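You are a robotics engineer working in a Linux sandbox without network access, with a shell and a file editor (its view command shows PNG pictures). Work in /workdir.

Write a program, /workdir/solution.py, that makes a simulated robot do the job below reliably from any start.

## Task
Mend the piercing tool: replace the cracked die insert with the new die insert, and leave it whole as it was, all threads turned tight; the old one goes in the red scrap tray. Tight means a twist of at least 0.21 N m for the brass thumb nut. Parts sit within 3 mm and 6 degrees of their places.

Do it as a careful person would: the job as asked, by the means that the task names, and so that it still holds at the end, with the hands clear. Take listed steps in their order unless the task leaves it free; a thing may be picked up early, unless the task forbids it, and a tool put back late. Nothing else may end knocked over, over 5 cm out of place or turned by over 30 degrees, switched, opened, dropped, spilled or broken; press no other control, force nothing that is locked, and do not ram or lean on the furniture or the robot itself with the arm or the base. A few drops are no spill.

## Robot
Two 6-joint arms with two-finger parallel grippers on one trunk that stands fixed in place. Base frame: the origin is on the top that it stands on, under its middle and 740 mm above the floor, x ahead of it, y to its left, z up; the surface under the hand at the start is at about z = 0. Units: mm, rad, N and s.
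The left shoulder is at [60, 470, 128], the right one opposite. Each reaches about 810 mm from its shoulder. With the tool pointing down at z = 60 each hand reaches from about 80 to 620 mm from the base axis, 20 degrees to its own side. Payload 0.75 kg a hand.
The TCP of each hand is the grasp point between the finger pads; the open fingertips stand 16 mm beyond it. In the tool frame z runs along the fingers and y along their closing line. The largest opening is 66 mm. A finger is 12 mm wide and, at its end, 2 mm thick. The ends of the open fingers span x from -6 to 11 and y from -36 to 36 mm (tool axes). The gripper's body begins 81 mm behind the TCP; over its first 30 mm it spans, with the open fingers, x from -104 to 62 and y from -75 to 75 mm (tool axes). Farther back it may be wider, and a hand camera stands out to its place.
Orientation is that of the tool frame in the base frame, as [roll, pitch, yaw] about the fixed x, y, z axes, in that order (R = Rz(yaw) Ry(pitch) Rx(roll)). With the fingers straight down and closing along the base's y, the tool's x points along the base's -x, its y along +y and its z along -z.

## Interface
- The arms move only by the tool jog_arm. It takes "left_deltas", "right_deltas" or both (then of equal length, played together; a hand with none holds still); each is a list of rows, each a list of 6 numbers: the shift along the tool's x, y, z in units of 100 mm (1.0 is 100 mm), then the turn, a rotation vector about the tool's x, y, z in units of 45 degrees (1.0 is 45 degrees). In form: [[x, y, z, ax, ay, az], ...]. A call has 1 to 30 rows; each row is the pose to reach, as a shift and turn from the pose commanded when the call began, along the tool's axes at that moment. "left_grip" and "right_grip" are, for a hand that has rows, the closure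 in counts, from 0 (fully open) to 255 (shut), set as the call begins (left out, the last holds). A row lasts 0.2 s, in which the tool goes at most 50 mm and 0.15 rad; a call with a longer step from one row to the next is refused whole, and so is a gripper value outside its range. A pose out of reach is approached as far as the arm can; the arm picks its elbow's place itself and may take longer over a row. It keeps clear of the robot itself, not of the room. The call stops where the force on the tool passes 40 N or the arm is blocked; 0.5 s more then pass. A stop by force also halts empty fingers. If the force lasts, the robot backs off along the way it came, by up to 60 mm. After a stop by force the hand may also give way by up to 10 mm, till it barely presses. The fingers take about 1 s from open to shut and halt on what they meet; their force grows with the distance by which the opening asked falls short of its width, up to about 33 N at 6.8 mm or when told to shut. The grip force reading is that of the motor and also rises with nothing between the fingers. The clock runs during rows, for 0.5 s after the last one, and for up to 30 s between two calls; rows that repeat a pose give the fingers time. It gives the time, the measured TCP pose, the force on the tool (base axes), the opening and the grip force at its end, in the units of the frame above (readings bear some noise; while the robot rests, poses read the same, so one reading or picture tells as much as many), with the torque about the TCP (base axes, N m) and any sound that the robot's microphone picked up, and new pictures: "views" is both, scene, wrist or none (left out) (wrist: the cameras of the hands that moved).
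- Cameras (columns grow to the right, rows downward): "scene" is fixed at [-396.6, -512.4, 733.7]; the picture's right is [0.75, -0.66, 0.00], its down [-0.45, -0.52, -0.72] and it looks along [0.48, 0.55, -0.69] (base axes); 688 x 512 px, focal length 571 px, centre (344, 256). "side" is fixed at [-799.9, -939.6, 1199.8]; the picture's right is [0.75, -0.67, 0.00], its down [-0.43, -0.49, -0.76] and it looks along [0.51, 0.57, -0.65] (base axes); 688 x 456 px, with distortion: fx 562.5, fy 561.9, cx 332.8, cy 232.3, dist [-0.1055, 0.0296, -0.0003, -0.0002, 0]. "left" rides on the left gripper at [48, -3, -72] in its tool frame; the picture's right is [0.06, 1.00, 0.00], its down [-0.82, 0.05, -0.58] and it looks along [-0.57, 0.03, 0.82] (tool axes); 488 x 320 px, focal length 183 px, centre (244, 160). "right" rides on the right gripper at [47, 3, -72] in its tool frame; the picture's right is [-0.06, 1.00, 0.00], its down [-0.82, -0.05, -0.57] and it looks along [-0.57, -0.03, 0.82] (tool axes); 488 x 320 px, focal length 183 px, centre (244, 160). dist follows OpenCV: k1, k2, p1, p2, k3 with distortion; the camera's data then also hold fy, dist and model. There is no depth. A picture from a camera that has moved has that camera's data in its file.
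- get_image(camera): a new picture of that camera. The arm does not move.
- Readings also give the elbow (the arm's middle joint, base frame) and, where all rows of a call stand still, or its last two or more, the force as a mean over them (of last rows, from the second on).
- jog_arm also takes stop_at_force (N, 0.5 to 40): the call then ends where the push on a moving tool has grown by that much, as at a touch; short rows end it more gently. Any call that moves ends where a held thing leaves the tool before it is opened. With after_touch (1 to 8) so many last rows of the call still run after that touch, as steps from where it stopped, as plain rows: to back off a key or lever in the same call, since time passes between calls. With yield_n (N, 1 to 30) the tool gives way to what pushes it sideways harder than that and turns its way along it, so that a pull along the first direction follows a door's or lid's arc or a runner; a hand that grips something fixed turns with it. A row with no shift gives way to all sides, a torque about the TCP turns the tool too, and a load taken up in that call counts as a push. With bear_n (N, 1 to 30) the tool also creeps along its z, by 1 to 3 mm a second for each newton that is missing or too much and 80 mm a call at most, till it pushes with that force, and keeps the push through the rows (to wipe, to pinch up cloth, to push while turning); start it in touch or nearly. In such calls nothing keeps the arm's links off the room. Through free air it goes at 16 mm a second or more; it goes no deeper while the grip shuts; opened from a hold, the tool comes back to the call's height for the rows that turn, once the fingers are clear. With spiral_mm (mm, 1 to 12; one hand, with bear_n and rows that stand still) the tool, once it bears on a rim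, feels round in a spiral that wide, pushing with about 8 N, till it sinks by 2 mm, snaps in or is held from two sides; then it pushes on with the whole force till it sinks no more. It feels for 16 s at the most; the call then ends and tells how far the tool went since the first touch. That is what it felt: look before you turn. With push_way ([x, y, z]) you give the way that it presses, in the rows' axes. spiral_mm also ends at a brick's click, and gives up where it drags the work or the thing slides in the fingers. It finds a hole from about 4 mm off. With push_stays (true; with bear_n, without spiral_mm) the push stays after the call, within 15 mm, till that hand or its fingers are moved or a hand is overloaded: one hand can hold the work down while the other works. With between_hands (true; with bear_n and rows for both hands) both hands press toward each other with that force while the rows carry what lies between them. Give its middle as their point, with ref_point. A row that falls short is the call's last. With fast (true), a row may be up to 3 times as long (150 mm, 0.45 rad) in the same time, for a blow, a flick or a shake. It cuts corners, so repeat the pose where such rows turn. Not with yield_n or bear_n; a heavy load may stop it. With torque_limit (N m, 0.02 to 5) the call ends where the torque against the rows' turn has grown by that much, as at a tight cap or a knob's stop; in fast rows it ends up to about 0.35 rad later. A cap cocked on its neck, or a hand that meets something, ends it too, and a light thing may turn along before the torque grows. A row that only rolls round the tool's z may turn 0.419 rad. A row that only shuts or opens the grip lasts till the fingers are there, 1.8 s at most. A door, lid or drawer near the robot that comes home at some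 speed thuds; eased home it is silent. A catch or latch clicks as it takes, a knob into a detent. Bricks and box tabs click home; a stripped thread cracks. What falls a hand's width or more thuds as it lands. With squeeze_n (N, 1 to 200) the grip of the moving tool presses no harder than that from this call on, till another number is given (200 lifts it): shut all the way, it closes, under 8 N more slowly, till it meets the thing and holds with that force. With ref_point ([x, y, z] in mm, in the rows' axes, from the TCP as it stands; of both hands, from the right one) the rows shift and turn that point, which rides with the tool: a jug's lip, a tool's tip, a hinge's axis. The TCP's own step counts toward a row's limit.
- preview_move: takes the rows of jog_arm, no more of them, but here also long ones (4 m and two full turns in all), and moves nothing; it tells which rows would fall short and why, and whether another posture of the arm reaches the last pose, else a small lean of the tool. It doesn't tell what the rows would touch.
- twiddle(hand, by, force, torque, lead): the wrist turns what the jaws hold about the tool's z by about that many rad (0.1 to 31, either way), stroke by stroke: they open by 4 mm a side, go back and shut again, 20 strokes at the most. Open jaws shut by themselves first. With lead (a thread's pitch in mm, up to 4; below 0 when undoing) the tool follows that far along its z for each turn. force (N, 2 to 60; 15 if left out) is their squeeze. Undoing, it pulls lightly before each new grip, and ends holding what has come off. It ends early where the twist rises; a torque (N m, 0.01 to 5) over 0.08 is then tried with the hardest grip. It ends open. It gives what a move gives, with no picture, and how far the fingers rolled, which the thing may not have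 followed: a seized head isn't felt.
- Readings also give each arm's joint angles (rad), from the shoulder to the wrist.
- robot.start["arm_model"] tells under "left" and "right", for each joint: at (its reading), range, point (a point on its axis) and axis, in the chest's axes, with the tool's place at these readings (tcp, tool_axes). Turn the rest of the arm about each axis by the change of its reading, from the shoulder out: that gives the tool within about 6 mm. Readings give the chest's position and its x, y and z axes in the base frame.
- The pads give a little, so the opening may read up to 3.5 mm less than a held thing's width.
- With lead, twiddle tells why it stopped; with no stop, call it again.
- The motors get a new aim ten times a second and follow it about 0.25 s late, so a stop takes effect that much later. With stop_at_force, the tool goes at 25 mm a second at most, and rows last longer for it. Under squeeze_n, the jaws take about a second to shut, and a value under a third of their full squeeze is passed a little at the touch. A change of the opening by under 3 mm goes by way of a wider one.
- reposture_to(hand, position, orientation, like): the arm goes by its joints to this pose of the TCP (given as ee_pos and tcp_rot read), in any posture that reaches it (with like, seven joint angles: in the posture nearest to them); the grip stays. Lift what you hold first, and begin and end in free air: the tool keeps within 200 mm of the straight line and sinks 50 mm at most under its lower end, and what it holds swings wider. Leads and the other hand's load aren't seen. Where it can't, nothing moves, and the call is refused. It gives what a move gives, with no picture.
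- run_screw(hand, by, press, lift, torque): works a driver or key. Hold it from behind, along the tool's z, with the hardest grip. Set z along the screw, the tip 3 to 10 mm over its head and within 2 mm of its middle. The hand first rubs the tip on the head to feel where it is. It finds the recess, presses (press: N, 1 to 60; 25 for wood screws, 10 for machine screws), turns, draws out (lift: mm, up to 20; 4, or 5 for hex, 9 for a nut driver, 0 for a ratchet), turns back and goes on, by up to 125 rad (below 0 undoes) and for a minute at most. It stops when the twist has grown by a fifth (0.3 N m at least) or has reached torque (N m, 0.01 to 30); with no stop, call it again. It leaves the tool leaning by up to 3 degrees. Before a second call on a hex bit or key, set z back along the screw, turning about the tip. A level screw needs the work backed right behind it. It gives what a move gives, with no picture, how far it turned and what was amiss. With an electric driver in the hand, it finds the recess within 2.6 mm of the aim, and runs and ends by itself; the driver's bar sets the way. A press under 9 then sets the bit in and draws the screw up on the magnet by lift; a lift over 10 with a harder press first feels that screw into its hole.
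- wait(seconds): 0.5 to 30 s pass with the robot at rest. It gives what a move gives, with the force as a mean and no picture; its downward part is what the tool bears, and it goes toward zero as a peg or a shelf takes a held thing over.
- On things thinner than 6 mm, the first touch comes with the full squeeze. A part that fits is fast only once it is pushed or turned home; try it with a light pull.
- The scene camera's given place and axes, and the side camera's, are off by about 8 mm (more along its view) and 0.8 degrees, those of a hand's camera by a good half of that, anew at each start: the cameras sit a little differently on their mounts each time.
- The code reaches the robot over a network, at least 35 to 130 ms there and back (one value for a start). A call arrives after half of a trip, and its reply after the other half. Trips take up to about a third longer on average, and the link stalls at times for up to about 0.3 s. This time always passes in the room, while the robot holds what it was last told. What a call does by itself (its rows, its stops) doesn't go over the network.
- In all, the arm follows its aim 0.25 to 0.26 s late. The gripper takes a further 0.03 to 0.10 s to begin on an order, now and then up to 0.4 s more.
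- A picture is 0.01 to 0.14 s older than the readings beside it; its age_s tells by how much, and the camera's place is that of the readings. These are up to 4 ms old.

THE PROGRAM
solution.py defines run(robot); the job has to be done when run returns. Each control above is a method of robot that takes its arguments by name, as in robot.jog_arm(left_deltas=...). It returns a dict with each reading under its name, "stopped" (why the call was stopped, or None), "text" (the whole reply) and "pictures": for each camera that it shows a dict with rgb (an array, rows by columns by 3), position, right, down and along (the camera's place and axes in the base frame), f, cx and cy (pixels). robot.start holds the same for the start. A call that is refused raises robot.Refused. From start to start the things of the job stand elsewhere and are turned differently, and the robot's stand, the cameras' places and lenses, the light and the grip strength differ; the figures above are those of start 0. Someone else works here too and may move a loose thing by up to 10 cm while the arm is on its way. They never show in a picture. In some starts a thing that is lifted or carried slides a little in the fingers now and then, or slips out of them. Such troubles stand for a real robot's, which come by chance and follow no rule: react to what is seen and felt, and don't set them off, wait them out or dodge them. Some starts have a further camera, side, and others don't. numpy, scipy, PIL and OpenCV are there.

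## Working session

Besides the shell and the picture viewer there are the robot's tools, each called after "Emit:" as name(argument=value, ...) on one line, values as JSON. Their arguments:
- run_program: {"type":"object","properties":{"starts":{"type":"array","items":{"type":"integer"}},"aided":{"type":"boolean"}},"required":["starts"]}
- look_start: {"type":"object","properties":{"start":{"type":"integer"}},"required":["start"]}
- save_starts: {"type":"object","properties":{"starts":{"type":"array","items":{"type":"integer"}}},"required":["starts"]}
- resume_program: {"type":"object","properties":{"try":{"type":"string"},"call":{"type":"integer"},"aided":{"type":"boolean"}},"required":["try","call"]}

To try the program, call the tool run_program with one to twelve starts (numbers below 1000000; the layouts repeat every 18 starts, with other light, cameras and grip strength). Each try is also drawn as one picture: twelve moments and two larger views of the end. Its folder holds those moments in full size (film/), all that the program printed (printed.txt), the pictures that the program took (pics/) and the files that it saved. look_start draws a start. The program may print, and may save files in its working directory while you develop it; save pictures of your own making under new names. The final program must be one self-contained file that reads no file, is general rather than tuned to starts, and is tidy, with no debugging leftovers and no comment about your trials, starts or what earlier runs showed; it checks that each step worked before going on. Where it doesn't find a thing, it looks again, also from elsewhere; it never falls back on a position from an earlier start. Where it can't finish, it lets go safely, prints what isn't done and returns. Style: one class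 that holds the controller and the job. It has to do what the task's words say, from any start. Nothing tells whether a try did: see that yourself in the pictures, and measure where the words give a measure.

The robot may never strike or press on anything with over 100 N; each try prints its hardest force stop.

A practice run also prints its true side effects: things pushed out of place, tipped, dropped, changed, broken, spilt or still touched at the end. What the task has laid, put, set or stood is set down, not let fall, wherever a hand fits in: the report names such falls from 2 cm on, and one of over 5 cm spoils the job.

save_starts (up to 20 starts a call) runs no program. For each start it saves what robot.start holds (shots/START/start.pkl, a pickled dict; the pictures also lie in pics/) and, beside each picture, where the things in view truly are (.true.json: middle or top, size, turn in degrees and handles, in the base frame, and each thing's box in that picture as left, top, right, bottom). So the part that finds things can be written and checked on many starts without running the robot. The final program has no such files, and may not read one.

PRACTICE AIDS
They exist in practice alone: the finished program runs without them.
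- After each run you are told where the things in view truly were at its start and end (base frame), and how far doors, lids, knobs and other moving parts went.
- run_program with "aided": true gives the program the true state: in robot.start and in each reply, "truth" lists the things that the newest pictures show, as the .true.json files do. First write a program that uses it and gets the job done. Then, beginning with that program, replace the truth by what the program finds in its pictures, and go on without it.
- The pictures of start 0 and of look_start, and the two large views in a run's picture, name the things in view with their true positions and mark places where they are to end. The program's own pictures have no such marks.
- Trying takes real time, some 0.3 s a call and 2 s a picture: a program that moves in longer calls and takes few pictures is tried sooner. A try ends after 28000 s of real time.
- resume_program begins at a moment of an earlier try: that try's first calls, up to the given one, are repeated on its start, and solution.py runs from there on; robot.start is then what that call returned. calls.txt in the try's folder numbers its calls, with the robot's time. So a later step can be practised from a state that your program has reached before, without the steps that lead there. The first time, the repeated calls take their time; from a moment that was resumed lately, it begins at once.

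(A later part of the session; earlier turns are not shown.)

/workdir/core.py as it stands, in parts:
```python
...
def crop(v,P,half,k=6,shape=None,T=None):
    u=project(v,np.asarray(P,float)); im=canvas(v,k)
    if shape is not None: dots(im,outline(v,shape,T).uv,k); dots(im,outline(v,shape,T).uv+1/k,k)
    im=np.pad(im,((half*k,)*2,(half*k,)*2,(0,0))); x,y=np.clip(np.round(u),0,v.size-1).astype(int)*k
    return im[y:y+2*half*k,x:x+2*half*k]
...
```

View /tmp/a.png

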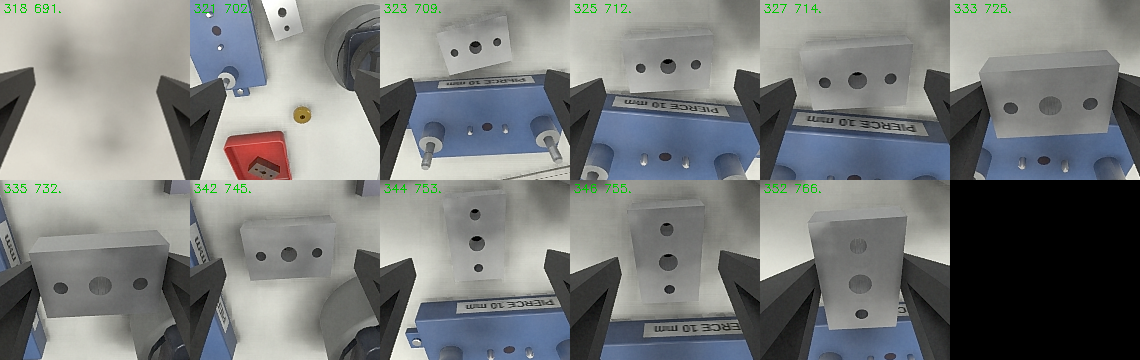

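Emit:
run_program(starts=[342,343,344,345,346,347,348,349,350,351,352,353], aided=false)

```text
start 342: the program ran to its end; ended at 1469 s after 697 calls; force stops 0; side effects: none; picture: runs/034_start342/film.png
truly, at the start (base frame, mm): new die insert middle [9.0, -334.0, 9.0], turned -44.0 degrees; stripper plate middle [130.0, 0.0, 53.0], turned -90.0 degrees; piercing punch middle [130.0, 0.0, 68.0], turned -90.0 degrees; spacer bush middle [130.0, 55.0, 36.0], turned -90.0 degrees; spacer bush middle [130.0, -55.0, 36.0], turned -90.0 degrees; brass thumb nut middle [130.0, 55.0, 67.0], turned -90.0 degrees; brass thumb nut middle [130.0, -55.0, 67.0], turned -90.0 degrees; cracked die insert middle [130.0, 0.0, 34.0], turned -90.0 degrees; scrap tray top [130.0, 260.0, 4.0], turned -90.0 degrees; leaflet middle [428.0, 74.0, 133.0], turned -107.0 degrees; red scrap tray middle [130.0, 260.0, 15.0], turned -90.0 degrees
truly, at the end (base frame, mm): new die insert middle [130.0, 0.0, 34.0], turned -90.0 degrees; stripper plate middle [130.0, 0.0, 53.0], turned -90.0 degrees; piercing punch middle [130.0, 0.0, 68.0], turned -91.0 degrees; spacer bush middle [130.0, 55.0, 36.0], turned -90.0 degrees; spacer bush middle [130.0, -55.0, 36.0], turned -90.0 degrees; brass thumb nut middle [130.0, 55.0, 67.0], turned -87.0 degrees; brass thumb nut middle [130.0, -55.0, 67.0], turned -90.0 degrees; cracked die insert middle [130.0, 238.0, 13.0], turned -90.0 degrees; scrap tray top [130.0, 259.0, 4.0], turned -90.0 degrees; red scrap tray middle [130.0, 259.0, 15.0], turned -90.0 degrees; leaflet middle [428.0, 74.0, 133.0], turned -107.0 degrees

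start 343: the program ran to its end; ended at 1351 s after 672 calls; force stops 0; side effects: none; picture: runs/034_start343/film.png
truly, at the start (base frame, mm): new die insert middle [217.0, 155.0, 9.0], turned -34.0 degrees; stripper plate middle [120.0, 50.0, 53.0], turned 90.0 degrees; piercing punch middle [120.0, 50.0, 68.0], turned 90.0 degrees; spacer bush middle [120.0, -5.0, 36.0], turned 90.0 degrees; brass thumb nut middle [120.0, -5.0, 67.0], turned 90.0 degrees; brass thumb nut middle [120.0, 105.0, 67.0], turned 90.0 degrees; cracked die insert middle [120.0, 50.0, 34.0], turned 90.0 degrees; scrap tray top [120.0, -210.0, 4.0], turned 90.0 degrees; red scrap tray middle [120.0, -210.0, 15.0], turned 90.0 degrees
truly, at the end (base frame, mm): new die insert middle [120.0, 50.0, 34.0], turned -90.0 degrees; stripper plate middle [120.0, 50.0, 53.0], turned 90.0 degrees; piercing punch middle [120.0, 50.0, 68.0], turned 90.0 degrees; spacer bush middle [120.0, -5.0, 36.0], turned 90.0 degrees; spacer bush middle [120.0, 105.0, 36.0], turned 90.0 degrees; brass thumb nut middle [120.0, -5.0, 67.0], turned 79.0 degrees; brass thumb nut middle [120.0, 105.0, 67.0], turned 48.0 degrees; cracked die insert middle [120.0, -190.0, 13.0], turned 90.0 degrees; scrap tray top [120.0, -210.0, 4.0], turned 90.0 degrees; red scrap tray middle [120.0, -210.0, 15.0], turned 90.0 degrees
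Trying again: the new die insert isn't where it was.

start 344: the program ran to its end; ended at 1370 s after 661 calls; force stops 0; side effects: none; picture: runs/034_start344/film.png
truly, at the start (base frame, mm): new die insert middle [96.0, -181.0, 9.0], turned 156.0 degrees; stripper plate middle [180.0, -50.0, 53.0], turned -90.0 degrees; piercing punch middle [180.0, -50.0, 68.0], turned -90.0 degrees; spacer bush middle [180.0, 5.0, 36.0], turned -90.0 degrees; spacer bush middle [180.0, -105.0, 36.0], turned -90.0 degrees; brass thumb nut middle [180.0, 5.0, 67.0], turned -90.0 degrees; brass thumb nut middle [180.0, -105.0, 67.0], turned -90.0 degrees; cracked die insert middle [180.0, -50.0, 34.0], turned -90.0 degrees; scrap tray top [180.0, 210.0, 4.0], turned -90.0 degrees; leaflet middle [436.0, -137.0, 133.0], turned -106.0 degrees; red scrap tray middle [180.0, 210.0, 15.0], turned -90.0 degrees
truly, at the end (base frame, mm): new die insert middle [180.0, -50.0, 34.0], turned -90.0 degrees; stripper plate middle [180.0, -50.0, 53.0], turned -90.0 degrees; piercing punch middle [180.0, -50.0, 68.0], turned -90.0 degrees; spacer bush middle [180.0, 5.0, 36.0], turned -90.0 degrees; spacer bush middle [180.0, -105.0, 36.0], turned -90.0 degrees; brass thumb nut middle [180.0, 5.0, 67.0], turned 44.0 degrees; brass thumb nut middle [180.0, -105.0, 67.0], turned -134.0 degrees; cracked die insert middle [180.0, 229.0, 13.0], turned -45.0 degrees; scrap tray top [180.0, 209.0, 4.0], turned -90.0 degrees; red scrap tray middle [180.0, 209.0, 15.0], turned -90.0 degrees; leaflet middle [436.0, -137.0, 133.0], turned -106.0 degrees

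start 345: the program ran to its end; ended at 1565 s after 724 calls; force stops 0; side effects: none; picture: runs/034_start345/film.png
truly, at the start (base frame, mm): new die insert middle [23.0, -293.0, 9.0], turned 58.0 degrees; stripper plate middle [130.0, 0.0, 53.0], turned -90.0 degrees; piercing punch middle [130.0, 0.0, 68.0], turned -90.0 degrees; spacer bush middle [130.0, 55.0, 36.0], turned -90.0 degrees; spacer bush middle [130.0, -55.0, 36.0], turned -90.0 degrees; brass thumb nut middle [130.0, 55.0, 67.0], turned -90.0 degrees; brass thumb nut middle [130.0, -55.0, 67.0], turned -90.0 degrees; cracked die insert middle [130.0, 0.0, 34.0], turned -90.0 degrees; scrap tray top [130.0, 260.0, 4.0], turned -90.0 degrees; leaflet middle [394.0, 80.0, 133.0], turned -88.0 degrees; red scrap tray middle [130.0, 260.0, 15.0], turned -90.0 degrees
truly, at the end (base frame, mm): new die insert middle [130.0, 0.0, 34.0], turned -90.0 degrees; stripper plate middle [130.0, -1.0, 53.0], turned -90.0 degrees; piercing punch middle [130.0, 0.0, 68.0], turned -90.0 degrees; spacer bush middle [130.0, 55.0, 36.0], turned -90.0 degrees; spacer bush middle [130.0, -55.0, 36.0], turned -90.0 degrees; brass thumb nut middle [130.0, 55.0, 67.0], turned -124.0 degrees; brass thumb nut middle [130.0, -55.0, 67.0], turned -88.0 degrees; cracked die insert middle [131.0, 239.0, 13.0], turned -90.0 degrees; scrap tray top [130.0, 259.0, 4.0], turned -90.0 degrees; red scrap tray middle [130.0, 259.0, 15.0], turned -90.0 degrees; leaflet middle [394.0, 80.0, 133.0], turned -88.0 degrees
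Trying again: the new die insert slipped out of the fingers.

start 346: the program ran to its end; ended at 1472 s after 710 calls; force stops 0; side effects: none; picture: runs/034_start346/film.png
truly, at the start (base frame, mm): new die insert middle [116.0, -321.0, 9.0], turned -167.0 degrees; stripper plate middle [130.0, 0.0, 53.0], turned -90.0 degrees; piercing punch middle [130.0, 0.0, 68.0], turned -90.0 degrees; spacer bush middle [130.0, 55.0, 36.0], turned -90.0 degrees; spacer bush middle [130.0, -55.0, 36.0], turned -90.0 degrees; brass thumb nut middle [130.0, 55.0, 67.0], turned -90.0 degrees; brass thumb nut middle [130.0, -55.0, 67.0], turned -90.0 degrees; cracked die insert middle [130.0, 0.0, 34.0], turned -90.0 degrees; scrap tray top [130.0, 260.0, 4.0], turned -90.0 degrees; leaflet middle [424.0, -119.0, 133.0], turned -75.0 degrees; red scrap tray middle [130.0, 260.0, 15.0], turned -90.0 degrees
truly, at the end (base frame, mm): new die insert middle [130.0, 0.0, 34.0], turned 90.0 degrees; stripper plate middle [130.0, -1.0, 53.0], turned -90.0 degrees; piercing punch middle [129.0, 0.0, 68.0], turned -90.0 degrees; spacer bush middle [130.0, 55.0, 36.0], turned -90.0 degrees; spacer bush middle [130.0, -55.0, 36.0], turned -90.0 degrees; brass thumb nut middle [130.0, 55.0, 67.0], turned -66.0 degrees; brass thumb nut middle [130.0, -55.0, 67.0], turned -133.0 degrees; cracked die insert middle [130.0, 238.0, 13.0], turned -90.0 degrees; scrap tray top [130.0, 259.0, 4.0], turned -90.0 degrees; leaflet middle [424.0, -119.0, 133.0], turned -75.0 degrees; red scrap tray middle [130.0, 259.0, 15.0], turned -90.0 degrees
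Trying again: the first thumb nut slipped out of the fingers.

start 347: the program ran to its end; ended at 1442 s after 705 calls; force stops 0; side effects: none; picture: runs/034_start347/film.png
truly, at the start (base frame, mm): new die insert middle [40.0, -213.0, 9.0], turned -140.0 degrees; stripper plate middle [180.0, -50.0, 53.0], turned -90.0 degrees; piercing punch middle [180.0, -50.0, 68.0], turned -90.0 degrees; spacer bush middle [180.0, 5.0, 36.0], turned -90.0 degrees; spacer bush middle [180.0, -105.0, 36.0], turned -90.0 degrees; brass thumb nut middle [180.0, 5.0, 67.0], turned -90.0 degrees; brass thumb nut middle [180.0, -105.0, 67.0], turned -90.0 degrees; cracked die insert middle [180.0, -50.0, 34.0], turned -90.0 degrees; scrap tray top [180.0, 210.0, 4.0], turned -90.0 degrees; leaflet middle [440.0, -84.0, 133.0], turned -85.0 degrees; red scrap tray middle [180.0, 210.0, 15.0], turned -90.0 degrees
truly, at the end (base frame, mm): new die insert middle [180.0, -50.0, 34.0], turned -90.0 degrees; stripper plate middle [180.0, -50.0, 53.0], turned -90.0 degrees; piercing punch middle [180.0, -50.0, 68.0], turned -91.0 degrees; spacer bush middle [180.0, 5.0, 36.0], turned -90.0 degrees; spacer bush middle [180.0, -105.0, 36.0], turned -90.0 degrees; brass thumb nut middle [180.0, 5.0, 67.0], turned -179.0 degrees; brass thumb nut middle [180.0, -105.0, 67.0], turned -127.0 degrees; cracked die insert middle [180.0, 229.0, 13.0], turned -45.0 degrees; scrap tray top [180.0, 210.0, 4.0], turned -90.0 degrees; red scrap tray middle [180.0, 210.0, 15.0], turned -90.0 degrees; leaflet middle [440.0, -84.0, 133.0], turned -85.0 degrees
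Trying again: the second thumb nut isn't where it was.

start 348: the program ran to its end; ended at 1378 s after 684 calls; force stops 0; side effects: none; picture: runs/034_start348/film.png
truly, at the start (base frame, mm): new die insert middle [27.0, -194.0, 9.0], turned -52.0 degrees; stripper plate middle [130.0, 0.0, 53.0], turned -90.0 degrees; piercing punch middle [130.0, 0.0, 68.0], turned -90.0 degrees; spacer bush middle [130.0, -55.0, 36.0], turned -90.0 degrees; brass thumb nut middle [130.0, 55.0, 67.0], turned -90.0 degrees; brass thumb nut middle [130.0, -55.0, 67.0], turned -90.0 degrees; cracked die insert middle [130.0, 0.0, 34.0], turned -90.0 degrees; scrap tray top [130.0, 260.0, 4.0], turned -90.0 degrees; leaflet middle [417.0, 0.0, 133.0], turned -77.0 degrees; red scrap tray middle [130.0, 260.0, 15.0], turned -90.0 degrees
truly, at the end (base frame, mm): new die insert middle [130.0, 0.0, 34.0], turned -90.0 degrees; stripper plate middle [130.0, 1.0, 53.0], turned -90.0 degrees; piercing punch middle [130.0, 0.0, 68.0], turned -90.0 degrees; spacer bush middle [130.0, -55.0, 36.0], turned -90.0 degrees; brass thumb nut middle [130.0, 55.0, 67.0], turned -143.0 degrees; brass thumb nut middle [130.0, -55.0, 67.0], turned -88.0 degrees; cracked die insert middle [130.0, 239.0, 13.0], turned -90.0 degrees; scrap tray top [130.0, 260.0, 4.0], turned -90.0 degrees; red scrap tray middle [130.0, 260.0, 15.0], turned -90.0 degrees; leaflet middle [417.0, 0.0, 133.0], turned -77.0 degrees

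start 349: the program ran to its end; ended at 1329 s after 642 calls; force stops 0; side effects: none; picture: runs/034_start349/film.png
truly, at the start (base frame, mm): new die insert middle [54.0, -264.0, 9.0], turned -65.0 degrees; stripper plate middle [130.0, 0.0, 53.0], turned -90.0 degrees; piercing punch middle [130.0, 0.0, 68.0], turned -90.0 degrees; spacer bush middle [130.0, 55.0, 36.0], turned -90.0 degrees; spacer bush middle [130.0, -55.0, 36.0], turned -90.0 degrees; brass thumb nut middle [130.0, 55.0, 67.0], turned -90.0 degrees; brass thumb nut middle [130.0, -55.0, 67.0], turned -90.0 degrees; cracked die insert middle [130.0, 0.0, 34.0], turned -90.0 degrees; scrap tray top [130.0, 260.0, 4.0], turned -90.0 degrees; leaflet middle [374.0, 66.0, 133.0], turned -107.0 degrees; red scrap tray middle [130.0, 260.0, 15.0], turned -90.0 degrees
truly, at the end (base frame, mm): new die insert middle [130.0, 0.0, 34.0], turned -90.0 degrees; stripper plate middle [130.0, 0.0, 53.0], turned -90.0 degrees; piercing punch middle [130.0, 0.0, 68.0], turned -90.0 degrees; spacer bush middle [130.0, 55.0, 36.0], turned -90.0 degrees; spacer bush middle [130.0, -55.0, 36.0], turned -90.0 degrees; brass thumb nut middle [130.0, 55.0, 67.0], turned -62.0 degrees; brass thumb nut middle [130.0, -55.0, 67.0], turned -87.0 degrees; cracked die insert middle [130.0, 239.0, 13.0], turned -90.0 degrees; scrap tray top [130.0, 259.0, 4.0], turned -90.0 degrees; red scrap tray middle [130.0, 259.0, 15.0], turned -90.0 degrees; leaflet middle [374.0, 66.0, 133.0], turned -107.0 degrees

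start 350: the program ran to its end; ended at 1401 s after 696 calls; force stops 0; side effects: none; picture: runs/034_start350/film.png
truly, at the start (base frame, mm): new die insert middle [128.0, -231.0, 9.0], turned 68.0 degrees; stripper plate middle [130.0, 0.0, 53.0], turned -90.0 degrees; piercing punch middle [130.0, 0.0, 68.0], turned -90.0 degrees; spacer bush middle [130.0, 55.0, 36.0], turned -90.0 degrees; spacer bush middle [130.0, -55.0, 36.0], turned -90.0 degrees; brass thumb nut middle [130.0, 55.0, 67.0], turned -90.0 degrees; brass thumb nut middle [130.0, -55.0, 67.0], turned -90.0 degrees; cracked die insert middle [130.0, 0.0, 34.0], turned -90.0 degrees; scrap tray top [130.0, 260.0, 4.0], turned -90.0 degrees; leaflet middle [390.0, -100.0, 133.0], turned -72.0 degrees; red scrap tray middle [130.0, 260.0, 15.0], turned -90.0 degrees
truly, at the end (base frame, mm): new die insert middle [130.0, 0.0, 34.0], turned 90.0 degrees; stripper plate middle [130.0, -1.0, 53.0], turned -90.0 degrees; piercing punch middle [130.0, 0.0, 68.0], turned -90.0 degrees; spacer bush middle [130.0, 55.0, 36.0], turned -90.0 degrees; spacer bush middle [130.0, -55.0, 36.0], turned -90.0 degrees; brass thumb nut middle [130.0, 55.0, 67.0], turned 134.0 degrees; brass thumb nut middle [130.0, -55.0, 67.0], turned -112.0 degrees; cracked die insert middle [131.0, 238.0, 13.0], turned -90.0 degrees; scrap tray top [131.0, 258.0, 4.0], turned -90.0 degrees; leaflet middle [390.0, -100.0, 133.0], turned -72.0 degrees; red scrap tray middle [131.0, 258.0, 15.0], turned -90.0 degrees
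Trying again: the second thumb nut isn't where it was.

start 351: the program ran to its end; ended at 1330 s after 643 calls; force stops 0; side effects: none; picture: runs/034_start351/film.png
truly, at the start (base frame, mm): new die insert middle [82.0, -107.0, 9.0], turned 96.0 degrees; stripper plate middle [180.0, -50.0, 53.0], turned -90.0 degrees; piercing punch middle [180.0, -50.0, 68.0], turned -90.0 degrees; spacer bush middle [180.0, 5.0, 36.0], turned -90.0 degrees; brass thumb nut middle [180.0, 5.0, 67.0], turned -90.0 degrees; brass thumb nut middle [180.0, -105.0, 67.0], turned -90.0 degrees; cracked die insert middle [180.0, -50.0, 34.0], turned -90.0 degrees; scrap tray top [180.0, 210.0, 4.0], turned -90.0 degrees; leaflet middle [426.0, -94.0, 133.0], turned -74.0 degrees; red scrap tray middle [180.0, 210.0, 15.0], turned -90.0 degrees
truly, at the end (base frame, mm): new die insert middle [180.0, -50.0, 34.0], turned 90.0 degrees; stripper plate middle [180.0, -49.0, 53.0], turned -90.0 degrees; piercing punch middle [180.0, -49.0, 68.0], turned -90.0 degrees; spacer bush middle [180.0, 5.0, 36.0], turned -90.0 degrees; brass thumb nut middle [180.0, 5.0, 67.0], turned -103.0 degrees; brass thumb nut middle [180.0, -105.0, 67.0], turned -116.0 degrees; cracked die insert middle [180.0, 229.0, 13.0], turned -45.0 degrees; scrap tray top [180.0, 210.0, 4.0], turned -90.0 degrees; leaflet middle [426.0, -94.0, 133.0], turned -74.0 degrees; red scrap tray middle [180.0, 210.0, 15.0], turned -90.0 degrees

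start 352: the program ran to its end; ended at 1387 s after 677 calls; force stops 0; side effects: none; picture: runs/034_start352/film.png
truly, at the start (base frame, mm): new die insert middle [292.0, -82.0, 9.0], turned 16.0 degrees; stripper plate middle [180.0, -50.0, 53.0], turned -90.0 degrees; piercing punch middle [180.0, -50.0, 68.0], turned -90.0 degrees; spacer bush middle [180.0, -105.0, 36.0], turned -90.0 degrees; brass thumb nut middle [180.0, 5.0, 67.0], turned -90.0 degrees; brass thumb nut middle [180.0, -105.0, 67.0], turned -90.0 degrees; cracked die insert middle [180.0, -50.0, 34.0], turned -90.0 degrees; scrap tray top [180.0, 210.0, 4.0], turned -90.0 degrees; leaflet middle [491.0, -27.0, 133.0], turned -106.0 degrees; red scrap tray middle [180.0, 210.0, 15.0], turned -90.0 degrees
truly, at the end (base frame, mm): new die insert middle [180.0, -50.0, 34.0], turned 90.0 degrees; stripper plate middle [180.0, -49.0, 53.0], turned -90.0 degrees; piercing punch middle [181.0, -49.0, 68.0], turned -91.0 degrees; spacer bush middle [180.0, -105.0, 36.0], turned -90.0 degrees; brass thumb nut middle [180.0, 5.0, 67.0], turned 51.0 degrees; brass thumb nut middle [180.0, -105.0, 67.0], turned -133.0 degrees; cracked die insert middle [181.0, 229.0, 13.0], turned -45.0 degrees; scrap tray top [181.0, 209.0, 4.0], turned -90.0 degrees; red scrap tray middle [181.0, 209.0, 15.0], turned -90.0 degrees; leaflet middle [491.0, -27.0, 133.0], turned -106.0 degrees
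Trying again: the second thumb nut isn't where it was.
Trying again: the second thumb nut slipped out of the fingers.

start 353: the program ran to its end; ended at 1281 s after 659 calls; force stops 0; side effects: none; picture: runs/034_start353/film.png
truly, at the start (base frame, mm): new die insert middle [216.0, -300.0, 9.0], turned 139.0 degrees; stripper plate middle [180.0, 0.0, 53.0], turned -90.0 degrees; piercing punch middle [180.0, 0.0, 68.0], turned -90.0 degrees; brass thumb nut middle [180.0, 55.0, 67.0], turned -90.0 degrees; brass thumb nut middle [180.0, -55.0, 67.0], turned -90.0 degrees; cracked die insert middle [180.0, 0.0, 34.0], turned -90.0 degrees; scrap tray top [180.0, 260.0, 4.0], turned -90.0 degrees; leaflet middle [399.0, 28.0, 133.0], turned -101.0 degrees; red scrap tray middle [180.0, 260.0, 15.0], turned -90.0 degrees
truly, at the end (base frame, mm): new die insert middle [180.0, 0.0, 34.0], turned -90.0 degrees; stripper plate middle [180.0, -1.0, 53.0], turned -90.0 degrees; piercing punch middle [180.0, 0.0, 68.0], turned -90.0 degrees; brass thumb nut middle [180.0, 55.0, 67.0], turned -102.0 degrees; brass thumb nut middle [180.0, -55.0, 67.0], turned -75.0 degrees; cracked die insert middle [180.0, 279.0, 13.0], turned -45.0 degrees; scrap tray top [180.0, 260.0, 4.0], turned -90.0 degrees; red scrap tray middle [180.0, 260.0, 15.0], turned -90.0 degrees; leaflet middle [399.0, 28.0, 133.0], turned -101.0 degrees
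```

```bash
cd /workdir && cat strip.py && ls runs/034_start345/pics | tail -6 && python3 - <<'E'
import glob
from PIL import Image, ImageDraw
runs=sorted(glob.glob('runs/033_start*'))+sorted(glob.glob('runs/034_start*'))
W,H=330,250
out=Image.new('RGB',(W*4,H*3))
for k,r in enumerate(runs[12:]):
    p=sorted(glob.glob(r+'/pics/*.png'),key=lambda s:int(s.split('/')[-1].split('_')[0]))
    im=Image.open(p[-1]).convert('RGB').crop((79,0,409,250))
    ImageDraw.Draw(im).text((3,3),r[-3:],fill=(0,200,0))
    out.paste(im,(k%4*W,k//4*H))
out.save('/tmp/b.png')
E
```

```text
from core import *
import sys
d=rundir(sys.argv[1]); a,b=map(float,sys.argv[2:4])
C=[l.split() for l in open(d+'/calls.txt') if 'get_image' in l]
F=sorted(glob.glob(d+'/pics/*.png'),key=lambda f:int(os.path.basename(f).split('_')[0]))[4:]
ims=[]
for c,f in zip(C,F):
    if a<float(c[1])<b and ('left' in f or 'right' in f):
        i=cv2.imread(f)[50:230,150:340]; i=(255*(i/255)**.7).astype('u1'); cv2.putText(i,c[0]+' '+c[1][:4],(3,12),0,.4,(0,200,0)); ims.append(i)
print(len(ims)); mont(ims[:30],6,1.0,'/tmp/a.png')
769_right.json
769_right.png
771_right.json
771_right.png
781_right.json
781_right.png
```

View /tmp/b.png

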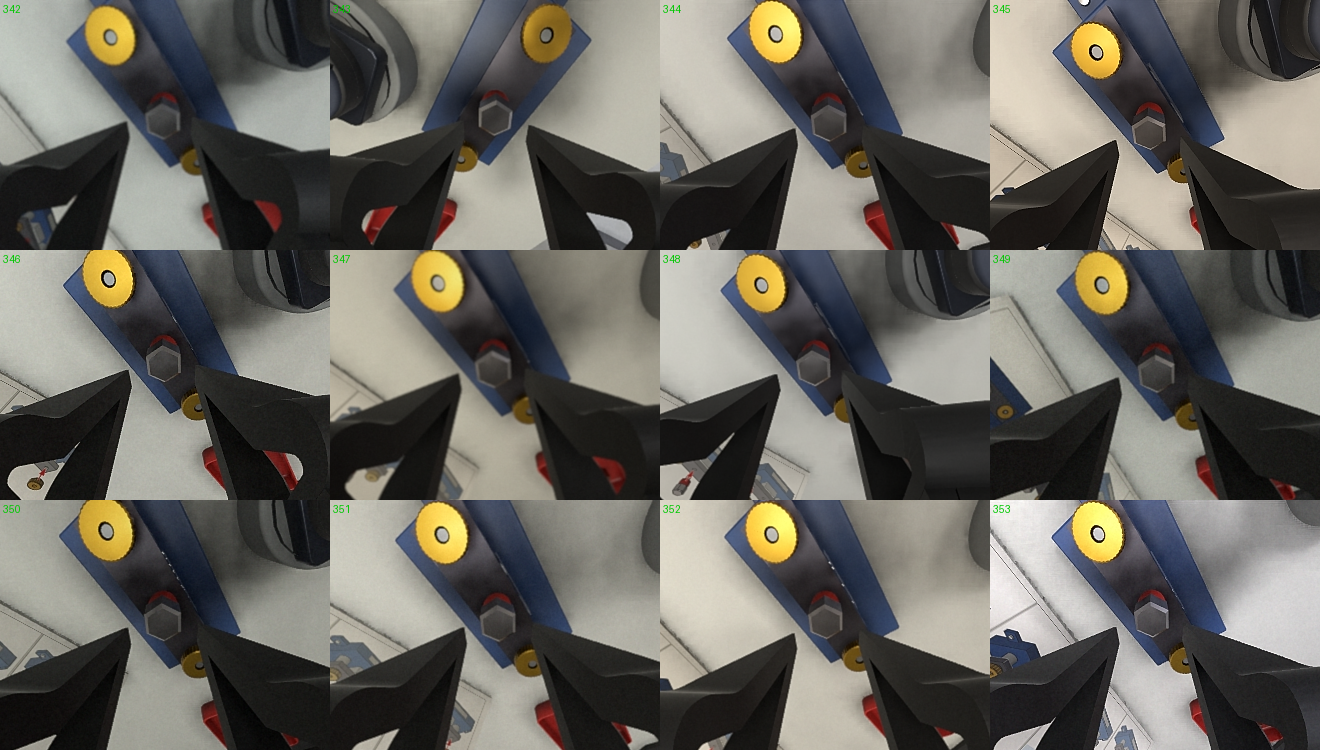

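```bash
cd /workdir && python3 strip.py 034:345 690 900 && cp /tmp/a.png /tmp/a1.png && python3 strip.py 034:352 1040 1170 && cp /tmp/a.png /tmp/a2.png && python3 strip.py 034:346 340 460 && cp /tmp/a.png /tmp/a3.png
```

```text
19
12
8
```

View /tmp/a1.png

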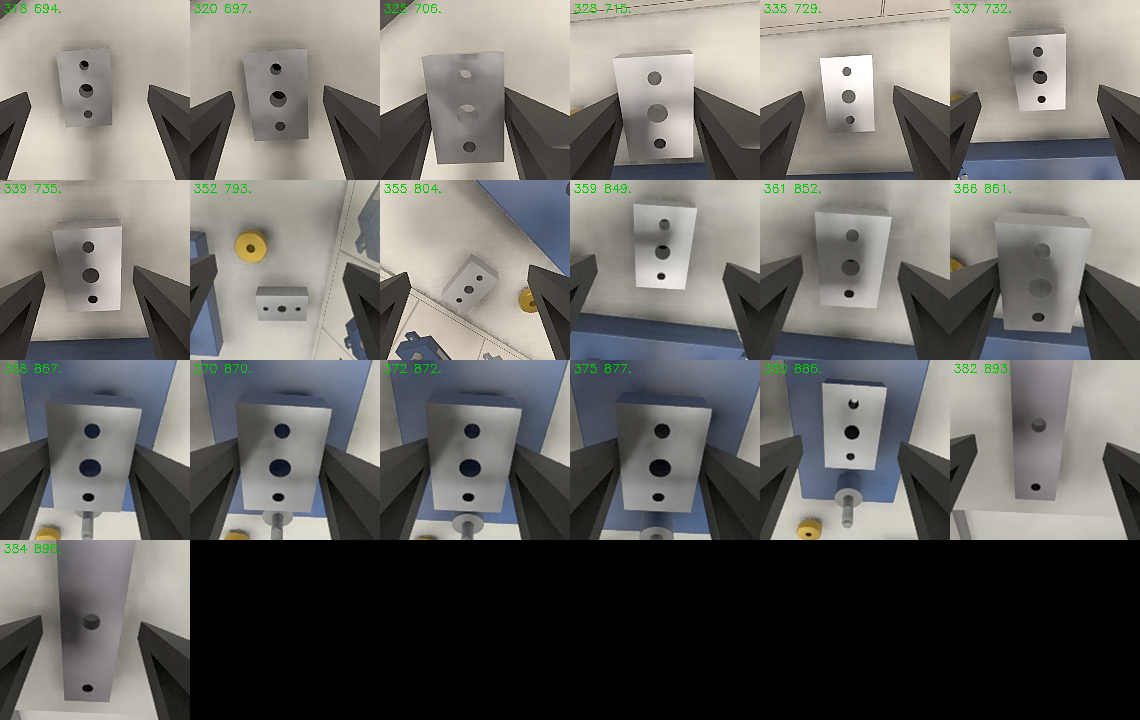

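View /tmp/a2.png

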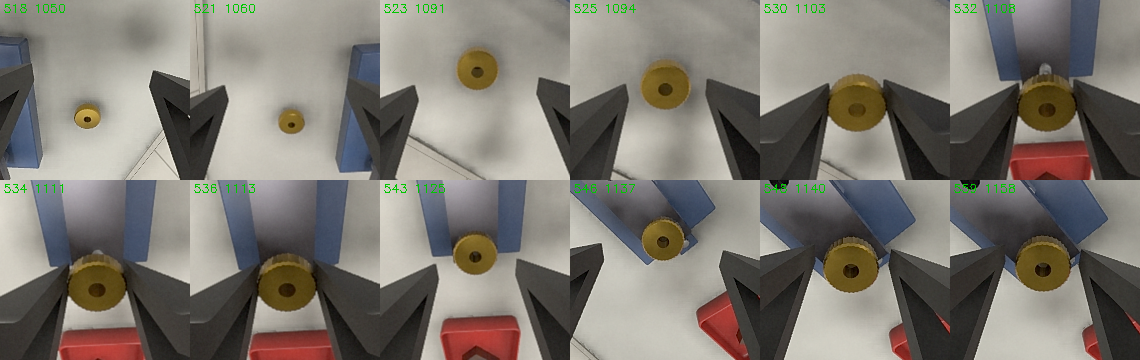

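View /tmp/a3.png

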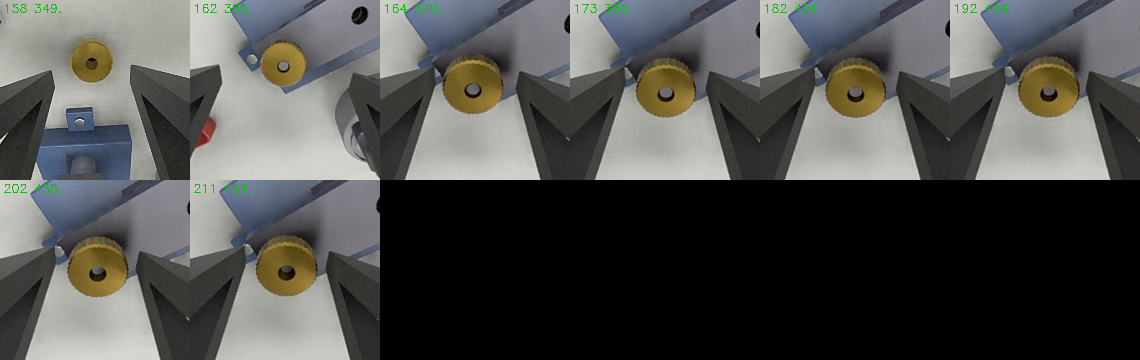

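```bash
cd /workdir && cmp solution.py runs/034_start353/solution.py && cmp solution.py runs/033_start330/solution.py && echo same; grep -nE "open\(|pickle|np\.load|imread|imwrite|truth|\.save|^class |^import|^from|print\(" solution.py; grep -nE "#|\"\"\"" solution.py | grep -iE "start [0-9]|trial|run [0-9]|debug|earlier" ; sed -n 1,14p solution.py
```

```text
same
6:import contextlib
7:import functools
8:import itertools
9:from types import SimpleNamespace as Record
11:import cv2
12:import numpy as np
13:from scipy.optimize import minimize
14:from scipy.spatial import cKDTree
15:from scipy.spatial.transform import Rotation
735:class Mender:
1655:                print("Trying again: %s." % trouble)
1665:            print("Stopped, because %s. Not done: %s." % (trouble, "; ".join(step[0] for step in steps)))
"""Mend the piercing tool: take it apart, scrap the cracked die insert, fit the new one and build the tool up again.

Things are found by fitting edge models to the pictures. The arms' readings are some millimetres and degrees off, so
each picture of the tool from a hand's camera also corrects where that hand is taken to be.
"""
import contextlib
import functools
import itertools
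from types import SimpleNamespace as Record

import cv2
import numpy as np
from scipy.optimize import minimize
from scipy.spatial import cKDTree
```

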